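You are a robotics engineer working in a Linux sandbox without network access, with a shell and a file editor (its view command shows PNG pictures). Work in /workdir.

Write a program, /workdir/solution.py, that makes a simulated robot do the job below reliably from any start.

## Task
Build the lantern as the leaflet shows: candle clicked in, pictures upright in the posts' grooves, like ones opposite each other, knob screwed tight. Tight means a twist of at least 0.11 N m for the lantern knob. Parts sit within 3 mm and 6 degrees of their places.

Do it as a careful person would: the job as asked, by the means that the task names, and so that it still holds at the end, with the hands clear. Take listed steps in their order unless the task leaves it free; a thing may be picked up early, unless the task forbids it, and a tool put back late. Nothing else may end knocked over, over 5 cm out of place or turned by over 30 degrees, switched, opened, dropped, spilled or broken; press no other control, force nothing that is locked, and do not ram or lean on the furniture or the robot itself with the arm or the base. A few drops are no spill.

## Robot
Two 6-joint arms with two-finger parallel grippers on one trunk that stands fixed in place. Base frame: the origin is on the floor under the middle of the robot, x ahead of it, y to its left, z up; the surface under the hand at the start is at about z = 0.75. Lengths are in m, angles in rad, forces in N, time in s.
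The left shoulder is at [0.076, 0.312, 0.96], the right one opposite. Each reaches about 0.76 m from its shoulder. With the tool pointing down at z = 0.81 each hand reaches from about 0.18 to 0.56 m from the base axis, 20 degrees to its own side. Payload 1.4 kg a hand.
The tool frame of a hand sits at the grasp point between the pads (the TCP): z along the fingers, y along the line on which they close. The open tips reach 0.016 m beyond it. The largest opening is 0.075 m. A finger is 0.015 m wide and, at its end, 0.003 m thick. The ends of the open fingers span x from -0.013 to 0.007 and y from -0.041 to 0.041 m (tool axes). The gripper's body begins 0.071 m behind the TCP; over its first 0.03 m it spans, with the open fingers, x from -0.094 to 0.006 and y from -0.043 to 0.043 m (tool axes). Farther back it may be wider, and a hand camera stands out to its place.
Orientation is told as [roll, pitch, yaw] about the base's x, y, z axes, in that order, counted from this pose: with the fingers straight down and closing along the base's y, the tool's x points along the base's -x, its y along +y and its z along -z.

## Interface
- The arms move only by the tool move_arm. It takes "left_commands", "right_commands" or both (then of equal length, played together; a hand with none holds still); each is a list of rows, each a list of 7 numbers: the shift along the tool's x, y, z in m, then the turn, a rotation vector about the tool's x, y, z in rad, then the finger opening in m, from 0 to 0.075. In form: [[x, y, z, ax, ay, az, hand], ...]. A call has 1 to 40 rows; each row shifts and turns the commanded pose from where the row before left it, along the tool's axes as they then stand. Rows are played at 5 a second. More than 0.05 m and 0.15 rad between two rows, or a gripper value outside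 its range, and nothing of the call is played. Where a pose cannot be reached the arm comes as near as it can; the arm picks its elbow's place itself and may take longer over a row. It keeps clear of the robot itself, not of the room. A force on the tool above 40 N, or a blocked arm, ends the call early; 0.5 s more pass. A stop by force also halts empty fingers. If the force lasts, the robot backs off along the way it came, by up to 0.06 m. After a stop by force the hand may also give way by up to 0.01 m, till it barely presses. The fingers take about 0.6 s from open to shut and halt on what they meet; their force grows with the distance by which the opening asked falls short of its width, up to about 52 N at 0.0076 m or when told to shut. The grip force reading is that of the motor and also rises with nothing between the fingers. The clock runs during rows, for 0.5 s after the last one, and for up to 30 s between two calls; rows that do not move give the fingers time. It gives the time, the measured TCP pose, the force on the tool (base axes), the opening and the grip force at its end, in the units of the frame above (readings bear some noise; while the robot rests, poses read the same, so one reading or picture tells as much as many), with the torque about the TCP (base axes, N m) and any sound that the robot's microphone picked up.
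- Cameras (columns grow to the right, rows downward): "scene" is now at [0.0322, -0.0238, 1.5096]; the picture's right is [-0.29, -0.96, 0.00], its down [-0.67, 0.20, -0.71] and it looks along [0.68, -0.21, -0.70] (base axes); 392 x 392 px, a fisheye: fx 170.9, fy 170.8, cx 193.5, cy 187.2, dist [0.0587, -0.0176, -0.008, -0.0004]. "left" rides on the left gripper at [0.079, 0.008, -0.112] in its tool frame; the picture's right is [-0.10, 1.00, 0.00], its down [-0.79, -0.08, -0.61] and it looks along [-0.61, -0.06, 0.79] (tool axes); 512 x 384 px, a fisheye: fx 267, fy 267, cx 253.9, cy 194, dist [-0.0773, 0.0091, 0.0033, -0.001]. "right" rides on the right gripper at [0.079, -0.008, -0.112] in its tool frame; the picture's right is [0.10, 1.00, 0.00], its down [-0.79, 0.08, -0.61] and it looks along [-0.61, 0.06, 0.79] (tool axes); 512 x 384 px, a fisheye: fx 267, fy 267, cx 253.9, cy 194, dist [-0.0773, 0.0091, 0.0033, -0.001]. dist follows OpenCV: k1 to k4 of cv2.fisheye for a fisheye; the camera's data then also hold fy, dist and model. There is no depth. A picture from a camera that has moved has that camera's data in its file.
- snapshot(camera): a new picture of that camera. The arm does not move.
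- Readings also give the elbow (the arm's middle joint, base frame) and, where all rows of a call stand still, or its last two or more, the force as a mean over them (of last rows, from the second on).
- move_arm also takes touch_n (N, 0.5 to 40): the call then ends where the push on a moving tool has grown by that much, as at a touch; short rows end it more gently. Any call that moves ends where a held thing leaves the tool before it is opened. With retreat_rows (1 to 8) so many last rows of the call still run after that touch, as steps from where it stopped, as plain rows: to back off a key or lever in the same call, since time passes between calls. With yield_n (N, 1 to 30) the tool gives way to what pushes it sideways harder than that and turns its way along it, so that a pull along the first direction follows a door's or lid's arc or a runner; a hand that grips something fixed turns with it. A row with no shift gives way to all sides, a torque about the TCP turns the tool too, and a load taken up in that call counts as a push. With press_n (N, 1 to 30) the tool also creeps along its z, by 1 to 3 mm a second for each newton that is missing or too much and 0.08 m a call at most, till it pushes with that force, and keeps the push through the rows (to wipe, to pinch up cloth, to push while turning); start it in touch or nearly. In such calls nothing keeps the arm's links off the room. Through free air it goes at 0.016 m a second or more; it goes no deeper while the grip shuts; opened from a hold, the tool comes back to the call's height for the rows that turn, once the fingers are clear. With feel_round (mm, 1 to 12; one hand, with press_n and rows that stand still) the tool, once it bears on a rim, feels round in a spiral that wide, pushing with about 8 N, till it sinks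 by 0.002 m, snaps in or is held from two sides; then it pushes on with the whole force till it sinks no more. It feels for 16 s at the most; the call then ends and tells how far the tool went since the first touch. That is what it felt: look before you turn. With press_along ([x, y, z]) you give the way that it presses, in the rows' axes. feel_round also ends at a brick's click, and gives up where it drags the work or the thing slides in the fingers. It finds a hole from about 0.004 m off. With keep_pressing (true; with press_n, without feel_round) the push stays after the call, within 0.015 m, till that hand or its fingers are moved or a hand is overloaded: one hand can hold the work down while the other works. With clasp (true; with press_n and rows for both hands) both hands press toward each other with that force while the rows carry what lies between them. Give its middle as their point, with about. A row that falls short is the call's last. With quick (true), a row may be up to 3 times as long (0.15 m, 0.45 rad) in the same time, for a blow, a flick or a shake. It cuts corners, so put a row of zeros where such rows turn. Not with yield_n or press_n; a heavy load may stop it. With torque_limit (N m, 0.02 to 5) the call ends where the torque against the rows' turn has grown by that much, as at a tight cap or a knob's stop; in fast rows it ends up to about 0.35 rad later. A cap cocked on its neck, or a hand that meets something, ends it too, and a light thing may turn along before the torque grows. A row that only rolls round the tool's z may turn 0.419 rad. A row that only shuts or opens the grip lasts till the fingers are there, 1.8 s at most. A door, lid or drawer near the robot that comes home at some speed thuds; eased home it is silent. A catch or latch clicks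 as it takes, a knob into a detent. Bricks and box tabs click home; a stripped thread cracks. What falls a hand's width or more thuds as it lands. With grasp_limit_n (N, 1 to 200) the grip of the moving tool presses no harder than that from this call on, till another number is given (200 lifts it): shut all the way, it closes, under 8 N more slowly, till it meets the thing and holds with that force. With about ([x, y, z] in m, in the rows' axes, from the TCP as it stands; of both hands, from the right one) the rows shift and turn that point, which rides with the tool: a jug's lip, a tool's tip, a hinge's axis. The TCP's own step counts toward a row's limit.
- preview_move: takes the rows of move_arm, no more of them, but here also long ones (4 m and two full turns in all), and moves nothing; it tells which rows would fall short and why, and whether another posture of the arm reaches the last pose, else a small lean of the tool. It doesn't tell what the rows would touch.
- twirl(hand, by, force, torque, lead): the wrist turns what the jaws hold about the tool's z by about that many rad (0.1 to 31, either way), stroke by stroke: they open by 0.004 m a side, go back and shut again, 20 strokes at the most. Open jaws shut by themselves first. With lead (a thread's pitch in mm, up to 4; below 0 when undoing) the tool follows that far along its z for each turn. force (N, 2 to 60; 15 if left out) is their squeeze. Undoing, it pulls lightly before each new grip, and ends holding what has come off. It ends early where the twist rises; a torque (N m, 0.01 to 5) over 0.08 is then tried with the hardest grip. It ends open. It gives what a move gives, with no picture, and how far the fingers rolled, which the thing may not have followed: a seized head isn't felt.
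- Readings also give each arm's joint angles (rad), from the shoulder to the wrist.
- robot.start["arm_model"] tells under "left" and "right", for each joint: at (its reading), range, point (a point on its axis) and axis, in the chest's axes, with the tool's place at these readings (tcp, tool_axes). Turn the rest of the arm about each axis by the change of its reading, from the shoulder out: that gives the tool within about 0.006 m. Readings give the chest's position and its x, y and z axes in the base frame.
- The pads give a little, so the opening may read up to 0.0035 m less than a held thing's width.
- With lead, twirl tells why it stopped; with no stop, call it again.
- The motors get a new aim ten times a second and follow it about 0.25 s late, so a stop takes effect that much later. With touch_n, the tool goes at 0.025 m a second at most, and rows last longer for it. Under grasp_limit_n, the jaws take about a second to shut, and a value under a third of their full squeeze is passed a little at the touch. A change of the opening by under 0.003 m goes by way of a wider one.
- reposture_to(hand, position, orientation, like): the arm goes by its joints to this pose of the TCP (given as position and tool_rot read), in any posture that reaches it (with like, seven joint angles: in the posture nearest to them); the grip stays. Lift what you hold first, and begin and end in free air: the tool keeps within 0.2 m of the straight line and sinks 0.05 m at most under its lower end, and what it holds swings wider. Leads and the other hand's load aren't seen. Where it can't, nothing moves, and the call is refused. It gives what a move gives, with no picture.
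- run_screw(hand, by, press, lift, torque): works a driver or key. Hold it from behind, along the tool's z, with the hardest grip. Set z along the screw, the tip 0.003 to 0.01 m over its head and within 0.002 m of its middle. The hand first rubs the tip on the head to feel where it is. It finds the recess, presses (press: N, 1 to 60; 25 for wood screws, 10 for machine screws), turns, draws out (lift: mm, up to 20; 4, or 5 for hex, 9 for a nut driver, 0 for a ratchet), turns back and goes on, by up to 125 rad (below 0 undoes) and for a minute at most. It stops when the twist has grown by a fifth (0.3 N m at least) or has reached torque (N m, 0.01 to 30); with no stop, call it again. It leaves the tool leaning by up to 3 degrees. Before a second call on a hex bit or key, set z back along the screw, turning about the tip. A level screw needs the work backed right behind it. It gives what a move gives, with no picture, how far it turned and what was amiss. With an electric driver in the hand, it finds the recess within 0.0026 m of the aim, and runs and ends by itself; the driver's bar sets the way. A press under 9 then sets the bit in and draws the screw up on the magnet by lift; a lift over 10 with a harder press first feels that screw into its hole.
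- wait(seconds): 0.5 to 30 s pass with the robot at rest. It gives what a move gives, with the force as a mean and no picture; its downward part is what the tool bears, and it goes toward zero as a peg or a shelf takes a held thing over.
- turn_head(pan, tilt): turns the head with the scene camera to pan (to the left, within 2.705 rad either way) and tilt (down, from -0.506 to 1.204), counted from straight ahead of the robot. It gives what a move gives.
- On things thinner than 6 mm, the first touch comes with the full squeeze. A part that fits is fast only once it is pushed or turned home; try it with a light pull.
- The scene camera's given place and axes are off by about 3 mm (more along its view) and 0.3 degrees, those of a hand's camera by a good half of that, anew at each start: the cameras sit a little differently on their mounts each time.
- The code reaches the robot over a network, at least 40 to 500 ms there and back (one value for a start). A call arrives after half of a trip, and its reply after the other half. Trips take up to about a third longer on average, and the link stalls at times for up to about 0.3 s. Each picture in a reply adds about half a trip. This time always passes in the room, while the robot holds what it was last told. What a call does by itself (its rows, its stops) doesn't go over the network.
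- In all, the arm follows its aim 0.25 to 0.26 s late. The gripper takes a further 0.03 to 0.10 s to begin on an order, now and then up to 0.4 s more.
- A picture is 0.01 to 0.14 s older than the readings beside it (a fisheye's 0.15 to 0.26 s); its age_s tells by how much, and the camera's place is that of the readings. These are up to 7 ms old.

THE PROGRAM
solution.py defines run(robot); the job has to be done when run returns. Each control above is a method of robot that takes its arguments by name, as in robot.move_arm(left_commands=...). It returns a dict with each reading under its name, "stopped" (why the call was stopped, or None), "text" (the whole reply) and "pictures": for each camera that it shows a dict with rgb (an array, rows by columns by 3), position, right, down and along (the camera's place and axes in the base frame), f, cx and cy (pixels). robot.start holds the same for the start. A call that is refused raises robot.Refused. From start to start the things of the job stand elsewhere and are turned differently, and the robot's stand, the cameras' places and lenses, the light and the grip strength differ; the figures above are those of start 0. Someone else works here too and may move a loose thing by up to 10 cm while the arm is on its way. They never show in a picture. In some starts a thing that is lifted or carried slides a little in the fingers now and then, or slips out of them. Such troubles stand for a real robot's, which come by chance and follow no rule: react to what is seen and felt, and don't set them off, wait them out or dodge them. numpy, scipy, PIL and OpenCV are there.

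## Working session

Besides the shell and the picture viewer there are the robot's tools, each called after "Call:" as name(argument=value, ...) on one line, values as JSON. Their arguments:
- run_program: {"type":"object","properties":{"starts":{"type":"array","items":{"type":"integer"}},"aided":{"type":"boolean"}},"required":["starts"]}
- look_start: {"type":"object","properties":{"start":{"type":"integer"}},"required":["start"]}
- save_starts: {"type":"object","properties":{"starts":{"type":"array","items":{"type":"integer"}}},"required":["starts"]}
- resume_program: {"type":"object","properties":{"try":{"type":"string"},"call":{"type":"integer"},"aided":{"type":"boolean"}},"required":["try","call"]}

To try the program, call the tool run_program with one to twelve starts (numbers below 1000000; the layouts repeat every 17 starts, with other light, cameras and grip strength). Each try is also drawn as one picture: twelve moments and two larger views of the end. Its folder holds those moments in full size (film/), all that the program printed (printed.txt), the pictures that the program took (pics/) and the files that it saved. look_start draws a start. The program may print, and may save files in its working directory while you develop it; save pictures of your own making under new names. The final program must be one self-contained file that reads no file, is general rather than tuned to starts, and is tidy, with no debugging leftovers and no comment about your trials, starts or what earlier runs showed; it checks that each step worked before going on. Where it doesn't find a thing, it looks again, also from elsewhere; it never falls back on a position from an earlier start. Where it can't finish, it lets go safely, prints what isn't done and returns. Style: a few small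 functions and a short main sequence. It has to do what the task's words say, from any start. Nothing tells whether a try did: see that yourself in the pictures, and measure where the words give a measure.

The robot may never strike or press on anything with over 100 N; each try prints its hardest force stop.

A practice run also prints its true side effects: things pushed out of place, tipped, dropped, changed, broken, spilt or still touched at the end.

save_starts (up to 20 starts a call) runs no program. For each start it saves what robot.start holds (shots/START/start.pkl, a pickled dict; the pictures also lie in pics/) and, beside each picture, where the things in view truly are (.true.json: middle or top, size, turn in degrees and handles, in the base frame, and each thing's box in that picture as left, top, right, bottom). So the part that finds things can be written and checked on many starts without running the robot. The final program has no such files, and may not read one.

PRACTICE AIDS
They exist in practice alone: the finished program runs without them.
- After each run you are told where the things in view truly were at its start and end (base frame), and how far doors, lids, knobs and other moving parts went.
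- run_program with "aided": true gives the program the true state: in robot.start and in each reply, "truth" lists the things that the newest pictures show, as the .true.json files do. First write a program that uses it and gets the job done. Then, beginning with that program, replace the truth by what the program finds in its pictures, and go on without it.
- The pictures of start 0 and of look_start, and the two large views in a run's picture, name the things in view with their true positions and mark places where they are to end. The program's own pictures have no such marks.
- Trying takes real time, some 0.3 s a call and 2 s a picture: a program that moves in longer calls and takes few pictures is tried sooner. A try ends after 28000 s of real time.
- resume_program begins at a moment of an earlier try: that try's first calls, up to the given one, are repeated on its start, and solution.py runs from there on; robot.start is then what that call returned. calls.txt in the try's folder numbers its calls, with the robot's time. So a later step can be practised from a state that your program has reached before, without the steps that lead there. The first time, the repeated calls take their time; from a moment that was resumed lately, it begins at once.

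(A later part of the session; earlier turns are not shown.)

View /workdir/dev/a.png

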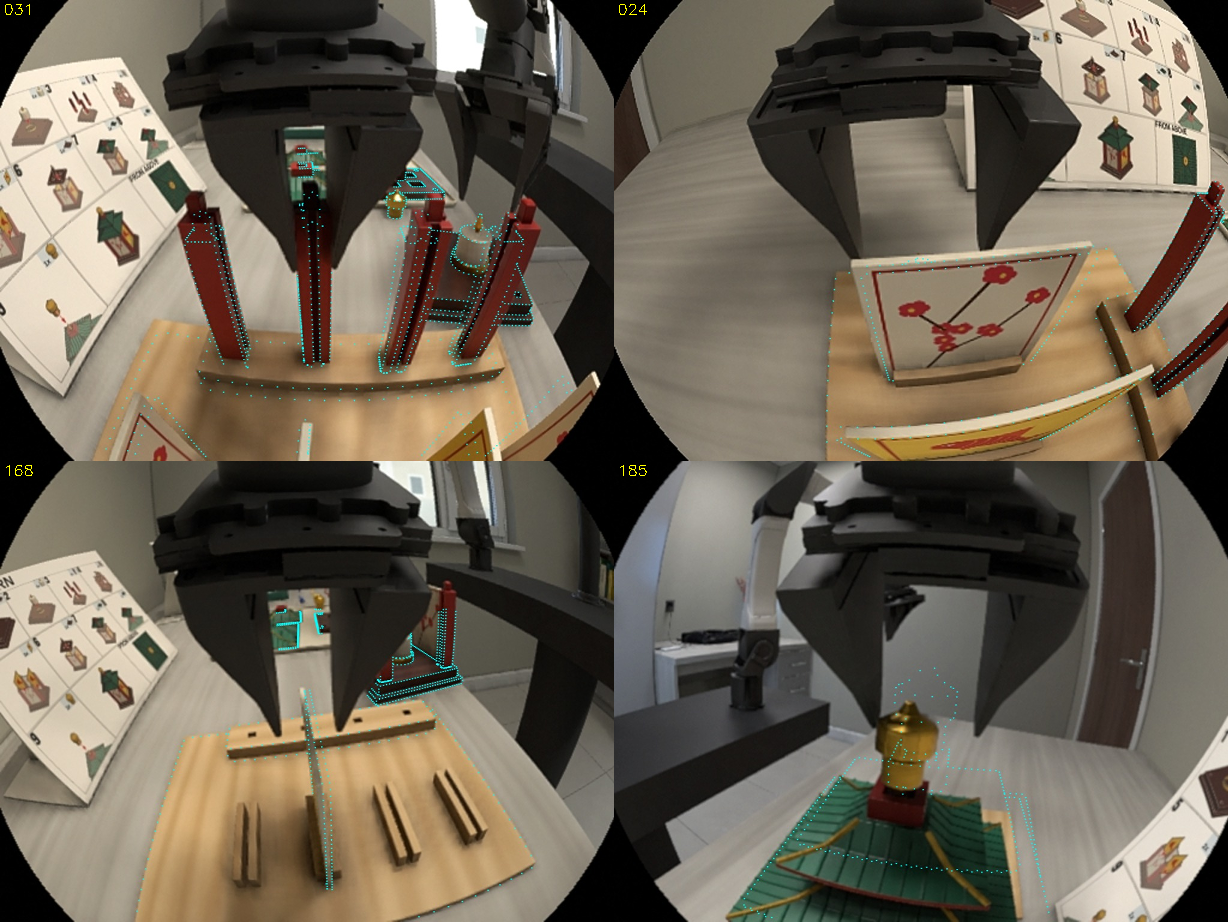

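```bash
cd /workdir; wc -l src/*.py dev/hooks.py; cat src/g_build.py
```

```text
  130 src/a_geometry.py
  149 src/b_shapes.py
  100 src/c_view.py
  180 src/d_world.py
  170 src/e_arm.py
  264 src/f_bench.py
  431 src/g_build.py
  139 src/h_job.py
   86 dev/hooks.py
 1649 total


# ---------------------------------------------------------------- taking and putting down

# floor: lowest height of the fingertips on the part, width: between them (mm); step: turn between its grips,
# alike: turn after which it fits its seat again (degrees); entry: height over the seat at which it meets it,
# clear: height at which it is free all round (mm); push: force that takes it home (N).
# A close fit is started askew: the part leans by cock (degrees), so that its corner (mm) dips in first,
# this far short of its place (mm), and is dragged (N) till that corner meets the walls.
Kind = collections.namedtuple('Kind', 'floor width step alike entry clear push corner cock short drag',
                              defaults=[(0, 0, 0), 0, 0, 0])
PANEL = Kind(80, 3, 180, 180, 100.5, 112, 3)
KINDS = {'base': Kind(22.5, 41, 15, 90, 0, 0, 0), 'candle': Kind(15.5, 34, 15, 15, 9.5, 10, 18),
         'post': Kind(88, 16, 90, 360, 11, 11, 3, (3.4, 3.4, 0), 7, 2.5, 1),
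         'blossom panel': PANEL, 'fish panel': PANEL, 'top frame': Kind(50, 13.6, 90, 90, 11, 11, 6),
         'large roof': Kind(23.5, 34, 90, 90, 42, 78, 3, (-7, -7, 22), -4, 2, 0.5),
         'small roof': Kind(19.5, 26, 90, 90, 10, 42, 3, (-7, -7, 18), -4, 2, 0.5),
         'knob': Kind(10.5, 28, 15, 15, 13.5, 13, 2)}
BACK = at(z=-45 * MM)                # where the tool waits before a grip and after it


def grip_pose(kind, yaw, tilt, lean=0):
    """The tool's pose in the axes of a part that it holds."""
    height = kind.floor + 8.5 * (np.cos(tilt * DEG) + abs(np.sin(tilt * DEG)))
    return tool(0, 0, height * MM, yaw * DEG, 0) @ turn(0, lean * DEG) @ turn(1, -tilt * DEG) @ inv(PINCH)


def has_hold(arm, part):
    """Do the shut fingers stand as far apart as the part is wide?"""
    width = KINDS[part.name].width * MM
    return max(0.5 * MM, width - 7 * MM) < arm.opening < width + 3 * MM


class Seat:
    """Where a part belongs: a pose in a thing's axes, or on the table; posts are those that take the part."""

    def __init__(self, holder, local, posts=()):
        self.holder, self.local, self.posts = holder, local, posts

    @property
    def pose(self):
        T = self.local if self.holder is None else self.holder.pose @ self.local
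        if len(self.posts) < 4:
            return T
        tops = np.array([put(inv(T) @ post.pose, [0, 0, 0.12])[:2] @ [1, 1j] for post in self.posts])
        return T @ at(tops.mean().real, tops.mean().imag, 0, np.angle(-((tops - tops.mean()) ** 4).sum()) / 4)

    def over(self, part, height):
        """The tool pose that has the held part this many mm over the seat."""
        return self.pose @ at(z=height * MM) @ inv(part.local)

    def miss(self, part):
        """The part's place in the seat's axes, in mm."""
        return (inv(self.pose) @ part.pose)[:3, 3] / MM


class Carrier(Bench):
    """Takes parts and stands them on the table."""

    def holds(self, arm, part, pose, lift, leans=(0,)):
        """The grips (yaw and tilt) with which the arm can hold the part at this pose, with their cost and lean."""
        kind, found, obstacles = KINDS[part.name], {}, self.obstacles(arm, [self.other(arm), *part.family()])
        hand = hand_shape(round(kind.width + 22))
        for yaw, tilt, lean in itertools.product(range(0, 360, kind.step), range(0, 51, 5 if kind.step > 15 else 10), leans):
            T = pose @ grip_pose(kind, yaw, tilt, lean)
            if (yaw, tilt) in found and found[yaw, tilt][0] < 3 or leeway(backward(arm.side, T)) < -0.3:
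                continue
            cost = max(strain(arm.joints_for(U)) for U in (T, T @ BACK, at(z=lift) @ T)) + abs(lean) / 2
            room = cost < np.inf and gap([(hand, T), (hand, T @ BACK)], obstacles, 12 * MM)
            if room > 1.5 * MM:
                found[yaw, tilt] = min(found.get((yaw, tilt), (np.inf,)), (cost + 4 * MM / room + ((tilt - 25) / 30) ** 2, lean))
        return found

    def plan(self, part, pose):
        """The best way to get the part to the pose: cost, arm, grip, the same with its lean, and the part's turn in its seat."""
        kind, options = KINDS[part.name], []
        for arm in self.arms:
            takes = self.holds(arm, part, part.pose, 25 * MM, (0, 3, -3, 6, -6, 9, -9) if kind is PANEL else (0,))
            puts = takes and self.holds(arm, part, pose, (kind.clear + 12) * MM)
            crossing = arm.side * (pose[1, 3] - part.pose[1, 3]) > 0.03 and part is not self.base
            options += [(takes[a][0] + puts[b][0] + 1.5 * crossing, arm, a, takes[a][1], b[0] - a[0]) for a in takes for b in puts
                        if a[1] == b[1] and (b[0] - a[0]) % kind.alike == 0]
        if not options:
            return np.inf, None, None, None, None
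        cost, arm, grip, lean, spin = min(options, key=lambda o: o[0])
        return cost, arm, grip_pose(kind, *grip), grip_pose(kind, *grip, lean), turn(2, spin * DEG)

    def take(self, part, seat):
        """Grips the part so that it can go to the seat, and lifts it."""
        kind = KINDS[part.name]
        _, arm, grip, leaning, spin = self.plan(part, seat.pose)
        if arm is None:
            raise Failed(f'no grip takes the {part.name} to its place')
        if gap([(hand_shape(75), part.pose @ leaning @ BACK)], [(hand_shape(75), self.other(arm).pose)], 0.08) < 0.08:
            self.park(self.other(arm))
        arm.grip = (kind.width + 22) * MM
        self.travel(arm, part.pose @ leaning @ BACK)
        for offset in (at(z=-20 * MM), np.eye(4)):
            if not self.look(arm).seen.get(part):
                raise Failed(f'the {part.name} is not where it was')
            arm.line(part.pose @ leaning @ offset)
        arm.settle(part.pose @ leaning, PINCH[:3, 3], 1.2 * MM)
        arm.fingers(0)
        if not has_hold(arm, part):
            arm.fingers((kind.width + 22) * MM)
            arm.line(arm.pose @ BACK)
            raise Failed(f'the fingers missed the {part.name}')
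        seat.local, lift = seat.local @ spin, 25 if part.parent in (None, self.rack) else kind.clear + 12
        part.set(arm, inv(grip), spread(0, 0, 0, 0, 0, 10 * (part is self.base)))
        part.loosen(in_fingers(part, 1.5, 0.3, 1.5, 0.7, 2, 0.7))
        arm.line(at(z=lift * MM) @ arm.pose, free=False)
        self.check_hold(part)

    def check_hold(self, part, watched=False):
        """Sees how the part sits in the fingers, even if it has slid. Of a panel only the other hand's camera can tell that."""
        if not has_hold(part.parent, part):
            raise Failed(f'the {part.name} has slipped out')
        blind = part in self.panels and not watched
        for slide in (1, 5):
            part.loosen(in_fingers(part, 1, 0.1, 1, 0.2, 2, 0.2) * (0 if blind else slide ** 2))
            seen = [self.look(arm).seen.get(part) for arm in (self.other(part.parent), part.parent)[not watched:]]
            if blind or any(seen) or False not in seen:
                return
        raise Failed(f'the {part.name} does not show in the fingers')

    def release(self, part, seat):
        """Lets go of the part and draws the hand back."""
        arm, foot = part.parent, part.pose
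        arm.relax()
        arm.fingers((KINDS[part.name].width + 20) * MM)
        if seat.holder:
            part.set(seat.holder, seat.local, spread(1, 1, 1, 0.7, 0.7, 2))
        else:
            part.stand(foot, UPRIGHT, spread(4, 4, 2, 0.1, 0.1, 3))
        arm.line(arm.pose @ BACK)
        return arm

    def set_down(self, part, seat):
        """Stands the held part on the table."""
        arm = part.parent
        self.travel(arm, seat.over(part, 15))
        with contextlib.suppress(Failed):
            self.check_hold(part)
        arm.settle(seat.over(part, 8), part.local[:3, 3], 1.5 * MM, 2)
        arm.line(seat.over(part, -8), free=False)
        self.release(part, seat)
        if not self.look(arm).seen.get(part):
            self.locate(part)


# ---------------------------------------------------------------- putting in

TRIES = 14
# A panel enters the grooves from the side, while it reaches down to this height over its seat (mm): one edge
# pushes a post back and sweeps over its face till the post drops onto it; then the other edge does the same.
# The stops on the way: mm along the panel, mm outward, and degrees by which the other edge is swung out.
LATCH_HEIGHT = 86
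LATCH_STOPS = [(-9, 2, 12), (0.5, 3.5, 12), (0.5, -4, 12), (9.5, 0, 12), (9.5, 0, 3), (0, 0, 3), (0, -4, 0), (0, 3.5, 0)]


def scatter(attempt):
    """A small shift of the aim, which spirals out from try to try."""
    return at(*0.45 * MM * np.sqrt(attempt) * np.array([np.cos(2.4 * attempt), np.sin(2.4 * attempt)]))


def askew(part, seat, side, height, short=1.0):
    """The tool pose that has the part leaning to this side, with its corner this many mm over the rim."""
    kind = KINDS[part.name]
    corner, (x, y) = at(*np.r_[side, 1] * kind.corner * MM), side * kind.cock * DEG
    place = at(*-short * side * kind.short * MM, (kind.entry + height) * MM)
    return seat.pose @ place @ corner @ turn(1, x) @ turn(0, -y) @ inv(part.local @ corner)


def swung(part, seat, end, along, out, angle, height=LATCH_HEIGHT):
    """The tool pose that has a panel at one of LATCH_STOPS, with this end (1 or -1) leading."""
    outward = np.sign(seat.local[:2, 3] @ seat.local[:2, 1])
    edge = at(end * (41.5 + along) * MM, outward * out * MM, height * MM, -end * outward * angle * DEG)
    return seat.pose @ edge @ at(-end * 41.5 * MM) @ inv(part.local)


class Builder(Carrier):
    """Puts parts in their seats."""

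    def easiest(self, part, choices, poses, extra=lambda choice: 0):
        """The choices in the order of how well the hand that holds the part gets to their poses."""
        arm, obstacles = part.parent, self.obstacles(part.parent, [self.other(part.parent)])
        return sorted(choices, key=lambda choice: extra(choice) + max(
            min(strain(arm.joints_for(T)), 9) + 9 * (gap(self.bodies(arm, T)[:1], obstacles) < 3 * MM) for T in poses(choice)))

    def sides(self, part, seat):
        """The sides to which the part can be dragged, the best first: away from the shoulder it slides most easily."""
        inward = unit(put(inv(seat.pose), [0.06, 0.3 * part.parent.side, 0])[:2])
        return self.easiest(part, CORNERS, lambda side: [askew(part, seat, side, 0)], lambda side: 3 * side @ inward)

    def ends(self, part, seat):
        return self.easiest(part, (1, -1), lambda end: [swung(part, seat, end, *LATCH_STOPS[0], h) for h in (LATCH_HEIGHT, 120)])

    def watch(self, part, seat, swing=0.0):
        """Points the free hand's camera at the seat, clear of the other hand's way."""
        arm, kind = part.parent, KINDS[part.name]
        poses = [seat.over(part, h) for h in (kind.clear + 12, kind.entry / 2, 0)]
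        if kind is PANEL:
            poses.append(swung(part, seat, self.ends(part, seat)[0], *LATCH_STOPS[0]))
            swing = swing / 2 + np.clip(wrap(heading(seat.pose) + np.pi / 2 - self.other(arm).bearing(seat.pose[:3, 3]), np.pi), -0.3, 0.3)
        else:
            poses += [askew(part, seat, side, 3) for side in self.sides(part, seat)[:2]]
        way = [(self.bodies(arm, T)[0][0].grown(ELBOW_ROOM), T) for T in poses] + self.bodies(arm, poses[0])
        try:
            view = self.face(self.other(arm), put(seat.pose, [0, 0, (kind.entry + kind.corner[2]) * MM]), 20 * DEG, swing, way)
        except Failed:
            return self.park(self.other(arm))
        if not any(view.seen.get(thing) for thing in seat.holder.family()):
            self.locate(self.base)
            self.park(self.other(arm))

    def observe(self, part):
        """Looks with both cameras, allowing for the lantern having given way to a touch."""
        self.base.loosen(spread(2, 2, 0, 0, 0, 1.5))
        self.check_hold(part, watched=True)

    def align(self, part, target, tolerance=1.1 * MM):
        """Brings the held part to where target() has the tool, as both hand cameras see it."""
        arm, corner = part.parent, np.multiply(KINDS[part.name].corner, [0, 0, MM])
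        arm.line(at(z=3 * MM) @ target())
        for _ in range(3):
            arm.settle(target(), put(part.local, corner), tolerance, 3)
            self.observe(part)
            if norm((put(part.pose, corner) - put(target() @ part.local, corner))[:2]) < 1.2 * tolerance:
                return

    def sunk(self, part, seat):
        return seat.miss(part)[2] < KINDS[part.name].entry - 3

    def tap(self, part, seat, attempt):
        """Lowers the part straight onto its seat, a few times, till it sinks."""
        arm, kind, origin = part.parent, KINDS[part.name], part.local[:3, 3]
        self.align(part, lambda: scatter(attempt) @ seat.over(part, kind.entry + 3))
        for again in range(3):
            if again:
                arm.line(scatter(attempt + again) @ seat.over(part, kind.entry + 8), free=False)
                arm.settle(scatter(attempt + again) @ seat.over(part, kind.entry + 3), origin, tries=2)
            low = at(z=(kind.entry - 6 - seat.miss(part)[2]) * MM) @ arm.pose
            arm.line(low, step=3 * MM, free=False)
            arm.press(origin, (low, [0, 0, -1.5]), rows=3)
            if self.sunk(part, seat):
                return True

    def drag(self, part, seat, attempt):
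        """Sets the part on the rim askew, drags it to the walls and stands it up; if it doesn't sink, stirs it."""
        arm, kind, side = part.parent, KINDS[part.name], self.sides(part, seat)[int(attempt % 3 == 2)]
        self.align(part, lambda: scatter(attempt) @ askew(part, seat, side, kind.clear - kind.entry + 3))
        corner, low = put(part.local, np.r_[side, 1] * kind.corner * MM), seat.over(part, kind.entry - 4)
        down, pull = np.array([0, 0, -2.0]), seat.pose[:3, :2] @ (side * kind.drag)
        rise = (put(arm.pose, corner) - put(askew(part, seat, side, 0), corner))[2]
        arm.line(at(z=-rise - 4.5 * MM) @ arm.pose, step=3 * MM, free=False)
        arm.press(corner, (askew(part, seat, side, -3, 0), down + pull), (low, down + 0.7 * pull), (low, down + pull / 2))
        if not self.sunk(part, seat) and norm(seat.miss(part)[:2]) < 5:
            arm.press(corner, *[(seat.pose @ turn(2, 2.5 * DEG * np.sin(1.6 * a)) @ inv(seat.pose) @ low,
                                 down + pull / 3 + 0.07 * a * np.array([np.cos(a), np.sin(a), 0])) for a in np.arange(0, 13, 0.8)], rows=2)
        return self.sunk(part, seat)

    def latch(self, part, seat, attempt):
        """Works a panel's edges into the two grooves, and sees that both posts go along with it."""
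        arm, end = part.parent, self.ends(part, seat)[int(attempt % 3 == 2)]
        self.align(part, lambda: swung(part, seat, end, *LATCH_STOPS[0], PANEL.entry + 10), 2 * MM)
        stops = [swung(part, seat, end, *stop) for stop in LATCH_STOPS]
        arm.line(stops[0])
        arm.line(*stops[1:], step=2 * MM, free=False)
        return self.in_grooves(part, seat)

    def in_grooves(self, part, seat):
        """Do both edges of the held panel lie in the grooves of their posts, however these lean?"""
        places = [post.local for post in seat.posts]
        for post in seat.posts:
            post.loosen(spread(0.2, 0.2, 0.1, 2, 2, 2))
        try:
            self.observe(part)
            mouths = [put(inv(part.pose) @ post.pose, [0, 0, 0.106]) / MM for post in seat.posts]
            return all(abs(x) < 49 and abs(y) < 2.2 for x, y, _ in mouths)
        finally:
            for post, place in zip(seat.posts, places):
                post.set(self.base, place, spread(0.4, 0.4, 0.3, 0.7, 0.7, 2))

    def clicked(self):
        return self.sounds[-1:] == ['snap']

    def push_home(self, part, seat, attempt):
        """Pushes the started part down, and tells whether it has come home: the candle by its click, others by sight."""
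        arm, kind, home = part.parent, KINDS[part.name], seat.over(part, 0)
        arm.line(home, step=5 * MM, free=False)
        arm.press(part.local[:3, 3], (home, [0, 0, -kind.push * (1 + 0.2 * min(attempt, 2))]), (home, [0, 0, -1]), rows=4)
        arm.relax()
        if part is self.candle:
            return self.clicked() or attempt >= 2       # a candle that does not click is let go and gripped anew
        if kind is not PANEL:
            self.observe(part)
        return (kind is not PANEL or self.in_grooves(part, seat)) and seat.miss(part)[2] < 4

    def check_seated(self, part, seat):
        """Sees that the part has stayed in its seat; in doubt, from one more side."""
        self.base.loosen(spread(2, 2, 0, 0, 0, 1.5))
        views = [self.look(arm) for arm in self.arms]
        if part is self.candle and not self.clicked():
            raise Failed('the candle has not clicked in')
        for arm in (*self.arms, None):
            if part is self.candle or any(view.seen.get(part) for view in views) and norm(seat.miss(part)) < 2.7:
                return
            if arm:
                self.park(self.other(arm))
                views = [self.face(arm, put(seat.pose, part.shape.middle), 30 * DEG)]
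        raise Failed(f'the {part.name} does not sit in its place')

    def insert(self, part, seat):
        """Carries the held part to its seat and puts it in. Where it stays on the rim, it is lifted and aimed again."""
        arm, kind = part.parent, KINDS[part.name]
        start = self.latch if kind is PANEL else self.drag if kind.drag else self.tap
        self.watch(part, seat)
        self.travel(arm, seat.over(part, kind.clear + 12))
        for attempt in range(TRIES):
            if attempt % 4 == 3:
                self.watch(part, seat, 0.6 * (-1) ** (attempt // 4))
            self.observe(part)
            if start(part, seat, attempt) and self.push_home(part, seat, attempt):
                self.release(part, seat)
                return self.check_seated(part, seat)
            self.raise_clear(part, seat)
        raise Failed(f'the {part.name} does not go in')

    def raise_clear(self, part, seat):
        """Lifts the held part straight out of its seat."""
        arm, rise = part.parent, KINDS[part.name].clear + 8 - seat.miss(part)[2]
        if rise > 0 and norm(seat.miss(part)[:2]) < 40:
            arm.relax()
            arm.line(at(z=rise * MM) @ arm.pose, free=False)
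            self.base.loosen(spread(2, 2, 0, 0, 0, 1.5))


# ---------------------------------------------------------------- the knob

TWIST = 0.16                         # N m at which a stroke ends: tight is 0.11
NOTCH = 10 * DEG                     # from one pose of a stroke to the next
SQUEEZE = 9                          # N on the knob, so that the fingers slip before the thread is harmed


class Screwer(Builder):
    """Screws the knob on, in strokes about its axis."""

    def stroke(self, arm, holds, lift=5 * MM):
        """The longest run of tool poses that turns the knob clockwise with one of these holds, the flatter the worse."""
        axis, obstacles, runs = at(*self.frame.pose[:2, 3]), self.obstacles(arm, [self.other(arm), self.knob]), []

        def fits(T):
            return (strain(arm.joints_for(T)) < 3 and strain(arm.joints_for(at(z=lift) @ T)) < 5
                    and gap([(hand_shape(45), T)], obstacles) > 4 * MM)

        for T in holds:
            first = arm.bearing(axis[:3, 3]) + 90 * DEG - heading(T @ DOWN)
            for good, run in itertools.groupby([axis @ turn(2, first - k * NOTCH) @ inv(axis) @ T for k in range(19)], fits):
                run = list(run)[:16]
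                runs += [(len(run) - np.arccos(min(1, -T[2, 2])) / (5 * DEG), run)] if good and len(run) > 3 else []
        if not runs:
            raise Failed('the hand cannot turn the knob')
        return max(runs, key=lambda r: r[0])[1]

    def start_thread(self, knob, seat):
        """Sets the held knob on the stud and turns it, till the thread holds it against a light pull."""
        arm = knob.parent
        for attempt in range(TRIES):
            run = self.stroke(arm, [seat.over(knob, 8)], 20 * MM)
            seat.local = seat.local @ turn(2, heading(inv(seat.pose) @ run[0] @ knob.local))
            self.watch(knob, seat, 0.5 * (attempt % 3 - 1) * (attempt > 0))
            self.travel(arm, seat.over(knob, 24))
            self.check_hold(knob)
            if any(self.tap(knob, seat, attempt + again) for again in range(3)):
                self.park(self.other(arm))
                arm.line(*[seat.pose @ at(z=8 * MM, yaw=-k * NOTCH) @ inv(knob.local) for k in range(1, len(run))],
                         step=14 * MM, free=False, push=2)
                arm.line(at(z=8 * MM) @ arm.pose, free=False)
                self.frame.loosen(spread(2, 2, 2, 1, 1, 3))
                self.check_hold(knob)
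                if seat.miss(knob)[2] < 11:
                    arm.line(at(z=-3 * MM) @ arm.pose, free=False)
                    self.let_go(arm, seat, 7.5)
                    return arm
            self.raise_clear(knob, seat)
        raise Failed('the knob does not take the thread')

    def let_go(self, arm, seat, height):
        """Opens the fingers round the knob, which stays on the stud at about this height (mm)."""
        arm.relax()
        arm.fingers(0.045)
        self.knob.set(self.frame, seat.local @ at(z=height * MM), spread(0.5, 0.5, 1, 0.5, 0.5, 0))
        self.frame.loosen(spread(1, 1, 1, 0.5, 0.5, 2))

    def regrip(self, arm):
        """Turns the open hand back, looks, grips the knob anew, and gives the poses of the next stroke."""
        def run():
            return self.stroke(arm, [at(*self.knob.pose[:3, 3]) @ grip_pose(KINDS['knob'], 0, tilt) for tilt in range(0, 46, 5)])

        poses = run()
        nearest = np.argmin([norm(untwist(inv(arm.pose) @ T)[3:]) for T in poses])
        if norm(untwist(inv(arm.pose) @ poses[nearest])[:3]) > 25 * MM:
            self.park(self.other(arm))
            self.travel(arm, poses[0] @ BACK)
            self.look(arm)
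            poses, nearest = run(), 0
        arm.line(*poses[nearest::-3], poses[0], step=24 * MM)
        self.base.loosen(spread(2, 2, 0, 0, 0, 8))
        if not self.look(arm).seen.get(self.knob):
            raise Failed('the knob is not on the stud')
        poses = run()
        arm.settle(poses[0], PINCH[:3, 3], 2 * MM, 2)
        arm.fingers(0, SQUEEZE)
        if not has_hold(arm, self.knob):
            raise Failed('the fingers missed the knob')
        return poses

    def tighten(self, arm, seat):
        """Turns the started knob till it lies on the roof and two strokes in a row end at the twist."""
        stalls = 0
        for _ in range(50):
            poses, height = self.regrip(arm), seat.miss(self.knob)[2]
            near = height < 2.5 or stalls
            try:
                arm.line(*poses[1:], step=(9 if near else 20) * MM, free=False, push=4 if near else 2, torque_limit=TWIST)
            finally:
                stalls = (stalls + 1) * arm.stalled
                self.let_go(arm, seat, max(0, height - len(poses) / 36))
            if stalls >= 2 and height < 3:
                return arm.line(arm.pose @ BACK)
        raise Failed('the knob does not come tight')
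```

```bash
cd /workdir; cat src/h_job.py; cat dev/hooks.py
```

```text
# ---------------------------------------------------------------- the lantern

SIDES = [turn(2, k * np.pi / 2) @ at(0, PITCH * MM, 0.0215) for k in range(4)]
POST_PLACES = [turn(2, k * np.pi / 2) @ at(-PITCH * MM, -PITCH * MM, 0.0102) for k in range(4)]


class Lantern(Screwer):
    """The leaflet's steps."""

    def attempt(self, part, seat, put_in):
        """Takes the part and puts it in; after a mishap it finds the part again and starts over."""
        for _ in range(5):
            try:
                if part.parent not in self.arms:
                    self.take(part, seat)
                return put_in(part, seat)
            except Failed as trouble:
                print(trouble)
                with contextlib.suppress(Failed):
                    self.recover(part, seat)
        raise Failed(f'the {part.name} is not in its place')

    def recover(self, part, seat):
        """Gets clear with a part that is still in the fingers; looks for any other."""
        arm, rests = part.parent, [UPRIGHT] + [LYING[name] for name in LYING if name == part.name]
        if arm in self.arms:
            if has_hold(arm, part):
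                return self.raise_clear(part, seat)
            part.stand(part.pose, UPRIGHT, spread(6, 6, 2, 0.1, 0.1, 4))
            part.sighted = False
            arm.line(at(z=0.02) @ arm.pose)
        self.locate(self.rack if part.parent is self.rack else part, rests)

    def crowding(self, pose):
        """The loose parts that would be in the way of the base at this pose."""
        loose = (self.candle, self.knob, self.frame, self.large, self.small)
        return [p for p in loose if gap([(self.base.shape, pose)], [(p.shape, p.pose)], 0.04) < 0.035]

    def awkwardness(self, pose):
        """How hard it would be to get at the base at this pose, and to slide the panels in."""
        if gap([(self.base.shape, pose)], [(self.rack.shape, self.rack.pose)]) < 8 * MM or put(pose, self.base.shape.points)[:, 0].min() < self.edge:
            return np.inf
        grips = [at(z=0.125) @ grip_pose(PANEL, yaw, tilt) for yaw in (0, 180) for tilt in (15, 30, 40)]
        worst = max(min(strain(backward(1, pose @ side @ grip)) for grip in grips) for side in SIDES)
        return worst + 0.4 * len(self.crowding(pose))

    def place_base(self):
        """Brings the base to a place beside the rack where both hands can work on it."""
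        x0, y0 = max(self.edge + 0.08, 0.28), self.rack.pose[1, 3]
        places = [at(x0 + x, y0 - y, TABLE, yaw * DEG) for x in np.arange(0, 0.2, 0.02) for y in (0.195, 0.21, 0.225) for yaw in range(-30, 31, 10)]
        best = min(places, key=self.awkwardness)
        if self.awkwardness(self.base.pose) < self.awkwardness(best) + 0.3:
            best = self.base.pose
        for part in self.crowding(best):
            self.put_aside(part)
        if norm(best - self.base.pose) > 0.05:
            self.attempt(self.base, Seat(None, best), self.set_down)

    def put_aside(self, part):
        """Stands a part on a free spot of the table, as far left of the rack as need be."""
        def effort(T):
            return strain(part.parent.joints_for(T @ inv(part.local))) if part.parent in self.arms else self.plan(part, T)[0]

        spots = [(x, y, 0) for x in (0.1, 0.16) for y in (0.34, 0.42)]
        if part.parent in self.arms:
            spots = itertools.product((0.1, 0.16, 0.22), np.arange(-0.7, 0.45, 0.08), np.arange(0, 6.2, 0.5))
        obstacles = [(t.shape, t.pose) for t in self.things() if t.name in SEEN and t is not part]
        places = sorted((at(self.edge + x, self.rack.pose[1, 3] + y, TABLE, yaw) for x, y, yaw in spots), key=effort)
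        for T in places:
            if gap([(part.shape, T)], obstacles, 0.05) >= 0.05:
                return self.attempt(part, Seat(None, T), self.set_down)
        raise Failed(f'there is no room for the {part.name}')

    def insert_candle(self):
        self.attempt(self.candle, Seat(self.base, at(z=0.022)), self.insert)

    def insert_posts(self):
        """Each post goes to the corner at which its grooves face inward with the least turn; the far ones go first."""
        cost = [[self.plan(post, self.base.pose @ place)[0] for place in POST_PLACES] for post in self.posts]
        order = min(itertools.permutations(range(4)), key=lambda o: sum(min(cost[i][k], 99) for k, i in enumerate(o)))
        self.posts = [self.posts[i] for i in order]
        for k in sorted(range(4), key=lambda k: -norm((self.base.pose @ POST_PLACES[k])[:2, 3] - [0.06, 0.3])):
            self.attempt(self.posts[k], Seat(self.base, POST_PLACES[k]), self.insert)

    def insert_panels(self):
        """The blossom panels go in opposite each other, then the fish panels."""
        free = list(range(4))
        for name in ('blossom panel', 'fish panel'):
            pair = [panel for panel in self.panels if panel.name == name]
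            cost = {(p, k): min(self.plan(p, self.base.pose @ SIDES[k])[0], 99) for p in pair for k in free}
            first = min(free, key=lambda k: cost[pair[0], k] + cost[pair[1], (k + 2) % 4])
            for panel, k in zip(pair, (first, (first + 2) % 4)):
                free.remove(k)
                self.attempt(panel, Seat(self.base, SIDES[k], [self.posts[(k + 2) % 4], self.posts[(k + 3) % 4]]), self.insert)

    def put_on_top(self):
        self.attempt(self.frame, Seat(self.base, at(z=0.122), self.posts), self.insert)
        self.attempt(self.large, Seat(self.frame, at(z=0.011)), self.insert)
        self.attempt(self.small, Seat(self.frame, at(z=0.047)), self.insert)

    def screw_knob(self):
        """A knob that is on its thread is not taken off again after a mishap."""
        seat = Seat(self.frame, at(z=0.077))
        for _ in range(4):
            if self.knob.parent is not self.frame:
                arm = self.attempt(self.knob, seat, self.start_thread)
            try:
                return self.tighten(arm, seat)
            except Failed as trouble:
                print(trouble)
                arm.fingers(0.045)
                arm.line(arm.pose @ BACK)
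                self.recover(self.knob, seat)
        raise Failed('the knob is not tight')

    def clear_hands(self):
        """Sets down what is still held and takes both hands away from the work."""
        for part in [t for t in self.things() if t.name in KINDS and t.parent in self.arms]:
            with contextlib.suppress(Failed):
                self.put_aside(part)
        for arm in self.arms * 2:
            with contextlib.suppress(Failed):
                self.park(arm)


def run(robot):
    lantern = Lantern(robot)
    steps = [lantern.survey, lantern.place_base, lantern.insert_candle, lantern.insert_posts,
             lantern.insert_panels, lantern.put_on_top, lantern.screw_knob]
    try:
        while steps:
            steps[0]()
            del steps[0]
        print('The lantern is built.')
    except (Failed, robot.Refused) as trouble:
        print(f'Stopped, as {trouble}. Not done:', ', '.join(step.__name__.replace('_', ' ') for step in steps))
    lantern.clear_hands()
# ---- dev hooks
CK=None
import zlib,base64,pickle,time,traceback,os,builtins,re
np.set_printoptions(precision=2,suppress=True,linewidth=200)
class Spy:
    def __init__(s,robot): s.r=robot;s.n=0;s.truth={};s.t=0;s.last=None;s.log=[];s.limit=1e9
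    def __getattr__(s,k):
        f=getattr(s.r,k)
        if k in('start','Refused'): return f
        def call(**a):
            if s.t>s.limit: raise RuntimeError('slow')
            s.n+=1;r=f(**a);s.t=r.get('t',s.t);s.last=s.last if k=='snapshot' else r
            if r.get('truth') is not None and k=='snapshot': s.truth=r['truth']
            for m in re.findall(r'(?:sound|heard|microphone)[^\n]*',r['text']): say('   SOUND',m)
            if r.get('stopped') or 'out of reach' in r['text']: say('   STOP',k,r.get('stopped'),tail(r))
            return r
        return call
def hook(cls,name,before=None,after=None):
    f=getattr(cls,name)
    def g(s,*a,**k):
        if before: before(s,*a,**k)
        r=f(s,*a,**k)
        if after: after(s,r,*a,**k)
        return r
    setattr(cls,name,g)
SPY=None;B=None;SC=[];NL=[0]
LOGF=open('log.txt','a',buffering=1)
def say(*a): builtins.print(f'[{SPY.n} {SPY.t:.0f}s]',*a,file=LOGF)
def print(*a,**k): say('PRINT',*a);builtins.print(f'[{SPY.n}]',' '.join(map(str,a))[:70])
def tail(r): return re.sub(r'^(t:|left_|right_|left joints|right joints|chest|head)[^\n]*\n?','',r['text'],flags=re.M).replace('\n',' ')
def rel(part,seat): return untwist(inv(seat.pose)@part.pose)*np.repeat([1/MM,1/DEG],3)
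hook(Bench,'fit',after=lambda s,r,view,nodes,needed=np.inf,share=0: SC.append((nodes[0],r)) if r is not None and needed<9 else 0)
def looked(s,view,arm):
    NL[0]+=1
    say(f'look {NL[0]} {arm.name}',' '.join(f"{n.name[:3]}{r:.2f}{'' if r>=SEEN[n.name] else '!'}" for n,r in SC));SC.clear()
    os.makedirs('ov',exist_ok=True);cv2.imwrite(f'ov/{NL[0]:03d}.jpg',overlay(s,view,[t for t in s.things() if t.name in SEEN]),[1,92])
def state(b):
    d=[]
    for n in b.nodes:
        e={k:v for k,v in n.__dict__.items() if k not in('world','robot','shape','parent','camera')};e['parent']=n.parent and b.nodes.index(n.parent);d.append(e)
    return dict(nodes=d,cov=b.cov.copy(),edge=b.edge,posts=[b.nodes.index(p) for p in b.posts],n=SPY.n,nl=NL[0],sounds=list(b.sounds))
def restore(b,st):
    for n,e in zip(b.nodes,st['nodes']):
        n.__dict__.update(e);n.parent=None if e['parent'] is None else b.nodes[e['parent']]
        n.rest=next(r for r in [UPRIGHT,*LYING.values()] if np.allclose(r,e.get('rest',UPRIGHT)));n.shape=hand_shape(round(n.opening/MM)) if n.name in SIDE else SHAPES.get(n.name)
    b.cov,b.edge,b.posts=st['cov'].copy(),st['edge'],[b.nodes[i] for i in st['posts']];NL[0]=st['nl'];b.sounds=st.get('sounds',[])
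def snapped(s,view,camera):
    os.makedirs('st',exist_ok=True)
    if camera is not s.head: pickle.dump((state(s),camera.parent.name,view.picture,SPY.truth),open(f'st/{NL[0]+1:03d}.pkl','wb'))
hook(Bench,'snapshot',after=snapped)
hook(Bench,'look',after=looked)
hook(Bench,'locate',before=lambda s,p,*a:say('locate',p.name,p.known))
hook(Bench,'spot',after=lambda s,r,v,p,*a:say('spot',p.name,r,p.known and p.pose[:3,3].round(3).tolist(),p.rest is UPRIGHT))
hook(Bench,'read_rack',after=lambda s,r:say('rack',NL[0],[round(heading(p.pose)/DEG) for p in s.posts],[p.name[:4] for p in s.panels]))
def took(s,r,part,seat): a=part.parent;say('took',part.name,a.name,a.opening,'tilt',round(np.arccos(-a.pose[2,2])/DEG));CUR[:]=[part,seat];G0[0]=part.local
G0=[0];CUR=[]
def held(s,r,part,**k):
    d=untwist(inv(PINCH)@part.local@inv(G0[0])@PINCH)*np.repeat([1/MM,1/DEG],3) if CUR and CUR[0] is part else np.zeros(6)
    if np.abs(d).max()>3: say('SLID',part.name,d);G0[0]=part.local
hook(Carrier,'check_hold',after=held)
hook(Carrier,'take',before=lambda s,p,seat:(CUR.clear(),say('TAKE',p.name,p.pose[:3,3].round(3).tolist())),after=took)
hook(Builder,'align',after=lambda s,r,part,target,*a:say('aligned',untwist(inv(target()@part.local)@part.pose)*np.repeat([1/MM,1/DEG],3)))
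hook(Builder,'watch',after=lambda s,r,part,seat,*a:say('watch',round(norm((s.other(part.parent).camera.pose-seat.pose@at(z=KINDS[part.name].entry*MM))[:3,3]),3)))
hook(Arm,'press',after=lambda s,r,*a,**k:CUR and say('  pressed',len(a)-1,rel(*CUR),SPY.last.get(s.name+'_wrist_force')))
for _n in('tap','drag','latch'): hook(Builder,_n,after=lambda s,r,part,seat,k:say('  START',part.name,k,bool(r),rel(part,seat),tr() if part is s.knob else ''))
hook(Builder,'push_home',after=lambda s,r,part,seat,k:say('  HOME',bool(r),rel(part,seat)))
hook(Builder,'observe',after=lambda s,r,part:CUR and len(CUR[1].posts)==2 and say('  mouths',*[put(inv(part.pose)@p.pose,[0,0,0.106])/MM for p in CUR[1].posts]))
hook(Builder,'insert',after=lambda s,r,part,seat:say('INSERTED',part.name,rel(part,seat)))
def tr(): return [(*t['centre'],t['yaw'],t['tilt']) for n in('lantern knob','top frame') for t in SPY.truth if t['name']==n]
hook(Screwer,'let_go',before=lambda s,arm,seat,h:say('stroke',arm.stalled,arm.torque,'h',round(h,1),'yaw',round(heading(s.frame.pose)/DEG),round(heading(arm.pose@DOWN)/DEG),tr() or ''))
hook(Screwer,'start_thread',after=lambda s,r,k,seat:say('THREAD',rel(k,seat),tr()))
hook(Lantern,'attempt',before=lambda s,p,*a:setattr(SPY,'limit',SPY.t+(LIMIT+500*(p is s.knob))))
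LIMIT=330
NP=[0]
hook(Arm,'play',after=lambda s,r,*a,**k:SPY.log.append((SPY.n,s.name,s.aim,s.q,s.centre,s.way,SPY.last.get(s.name+'_wrist_force'))))
def dev_run(robot,steps):
    global SPY,B
    SPY=Spy(robot);t=time.time()
    try:
        if CK: SPY.start=dict(robot.wait(seconds=0.5),pictures={h:robot.snapshot(camera=h)['pictures'][h] for h in SIDE})
        B=Lantern(SPY)
        if CK: st=pickle.loads(zlib.decompress(base64.b85decode(CK)));restore(B,st);SPY.n=st['n']+3
        for step in steps: say('STEP',step);pickle.dump(state(B),open(f'ck_{step}.pkl','wb'));getattr(B,step)()
        pickle.dump(state(B),open('ck_end.pkl','wb'))
    except Exception: say(traceback.format_exc());builtins.print(traceback.format_exc().split(chr(10))[-2][:150])
    pickle.dump(SPY.log,open('log.pkl','wb'));print('end, real',round(time.time()-t),'cpu',round(time.process_time()))
```

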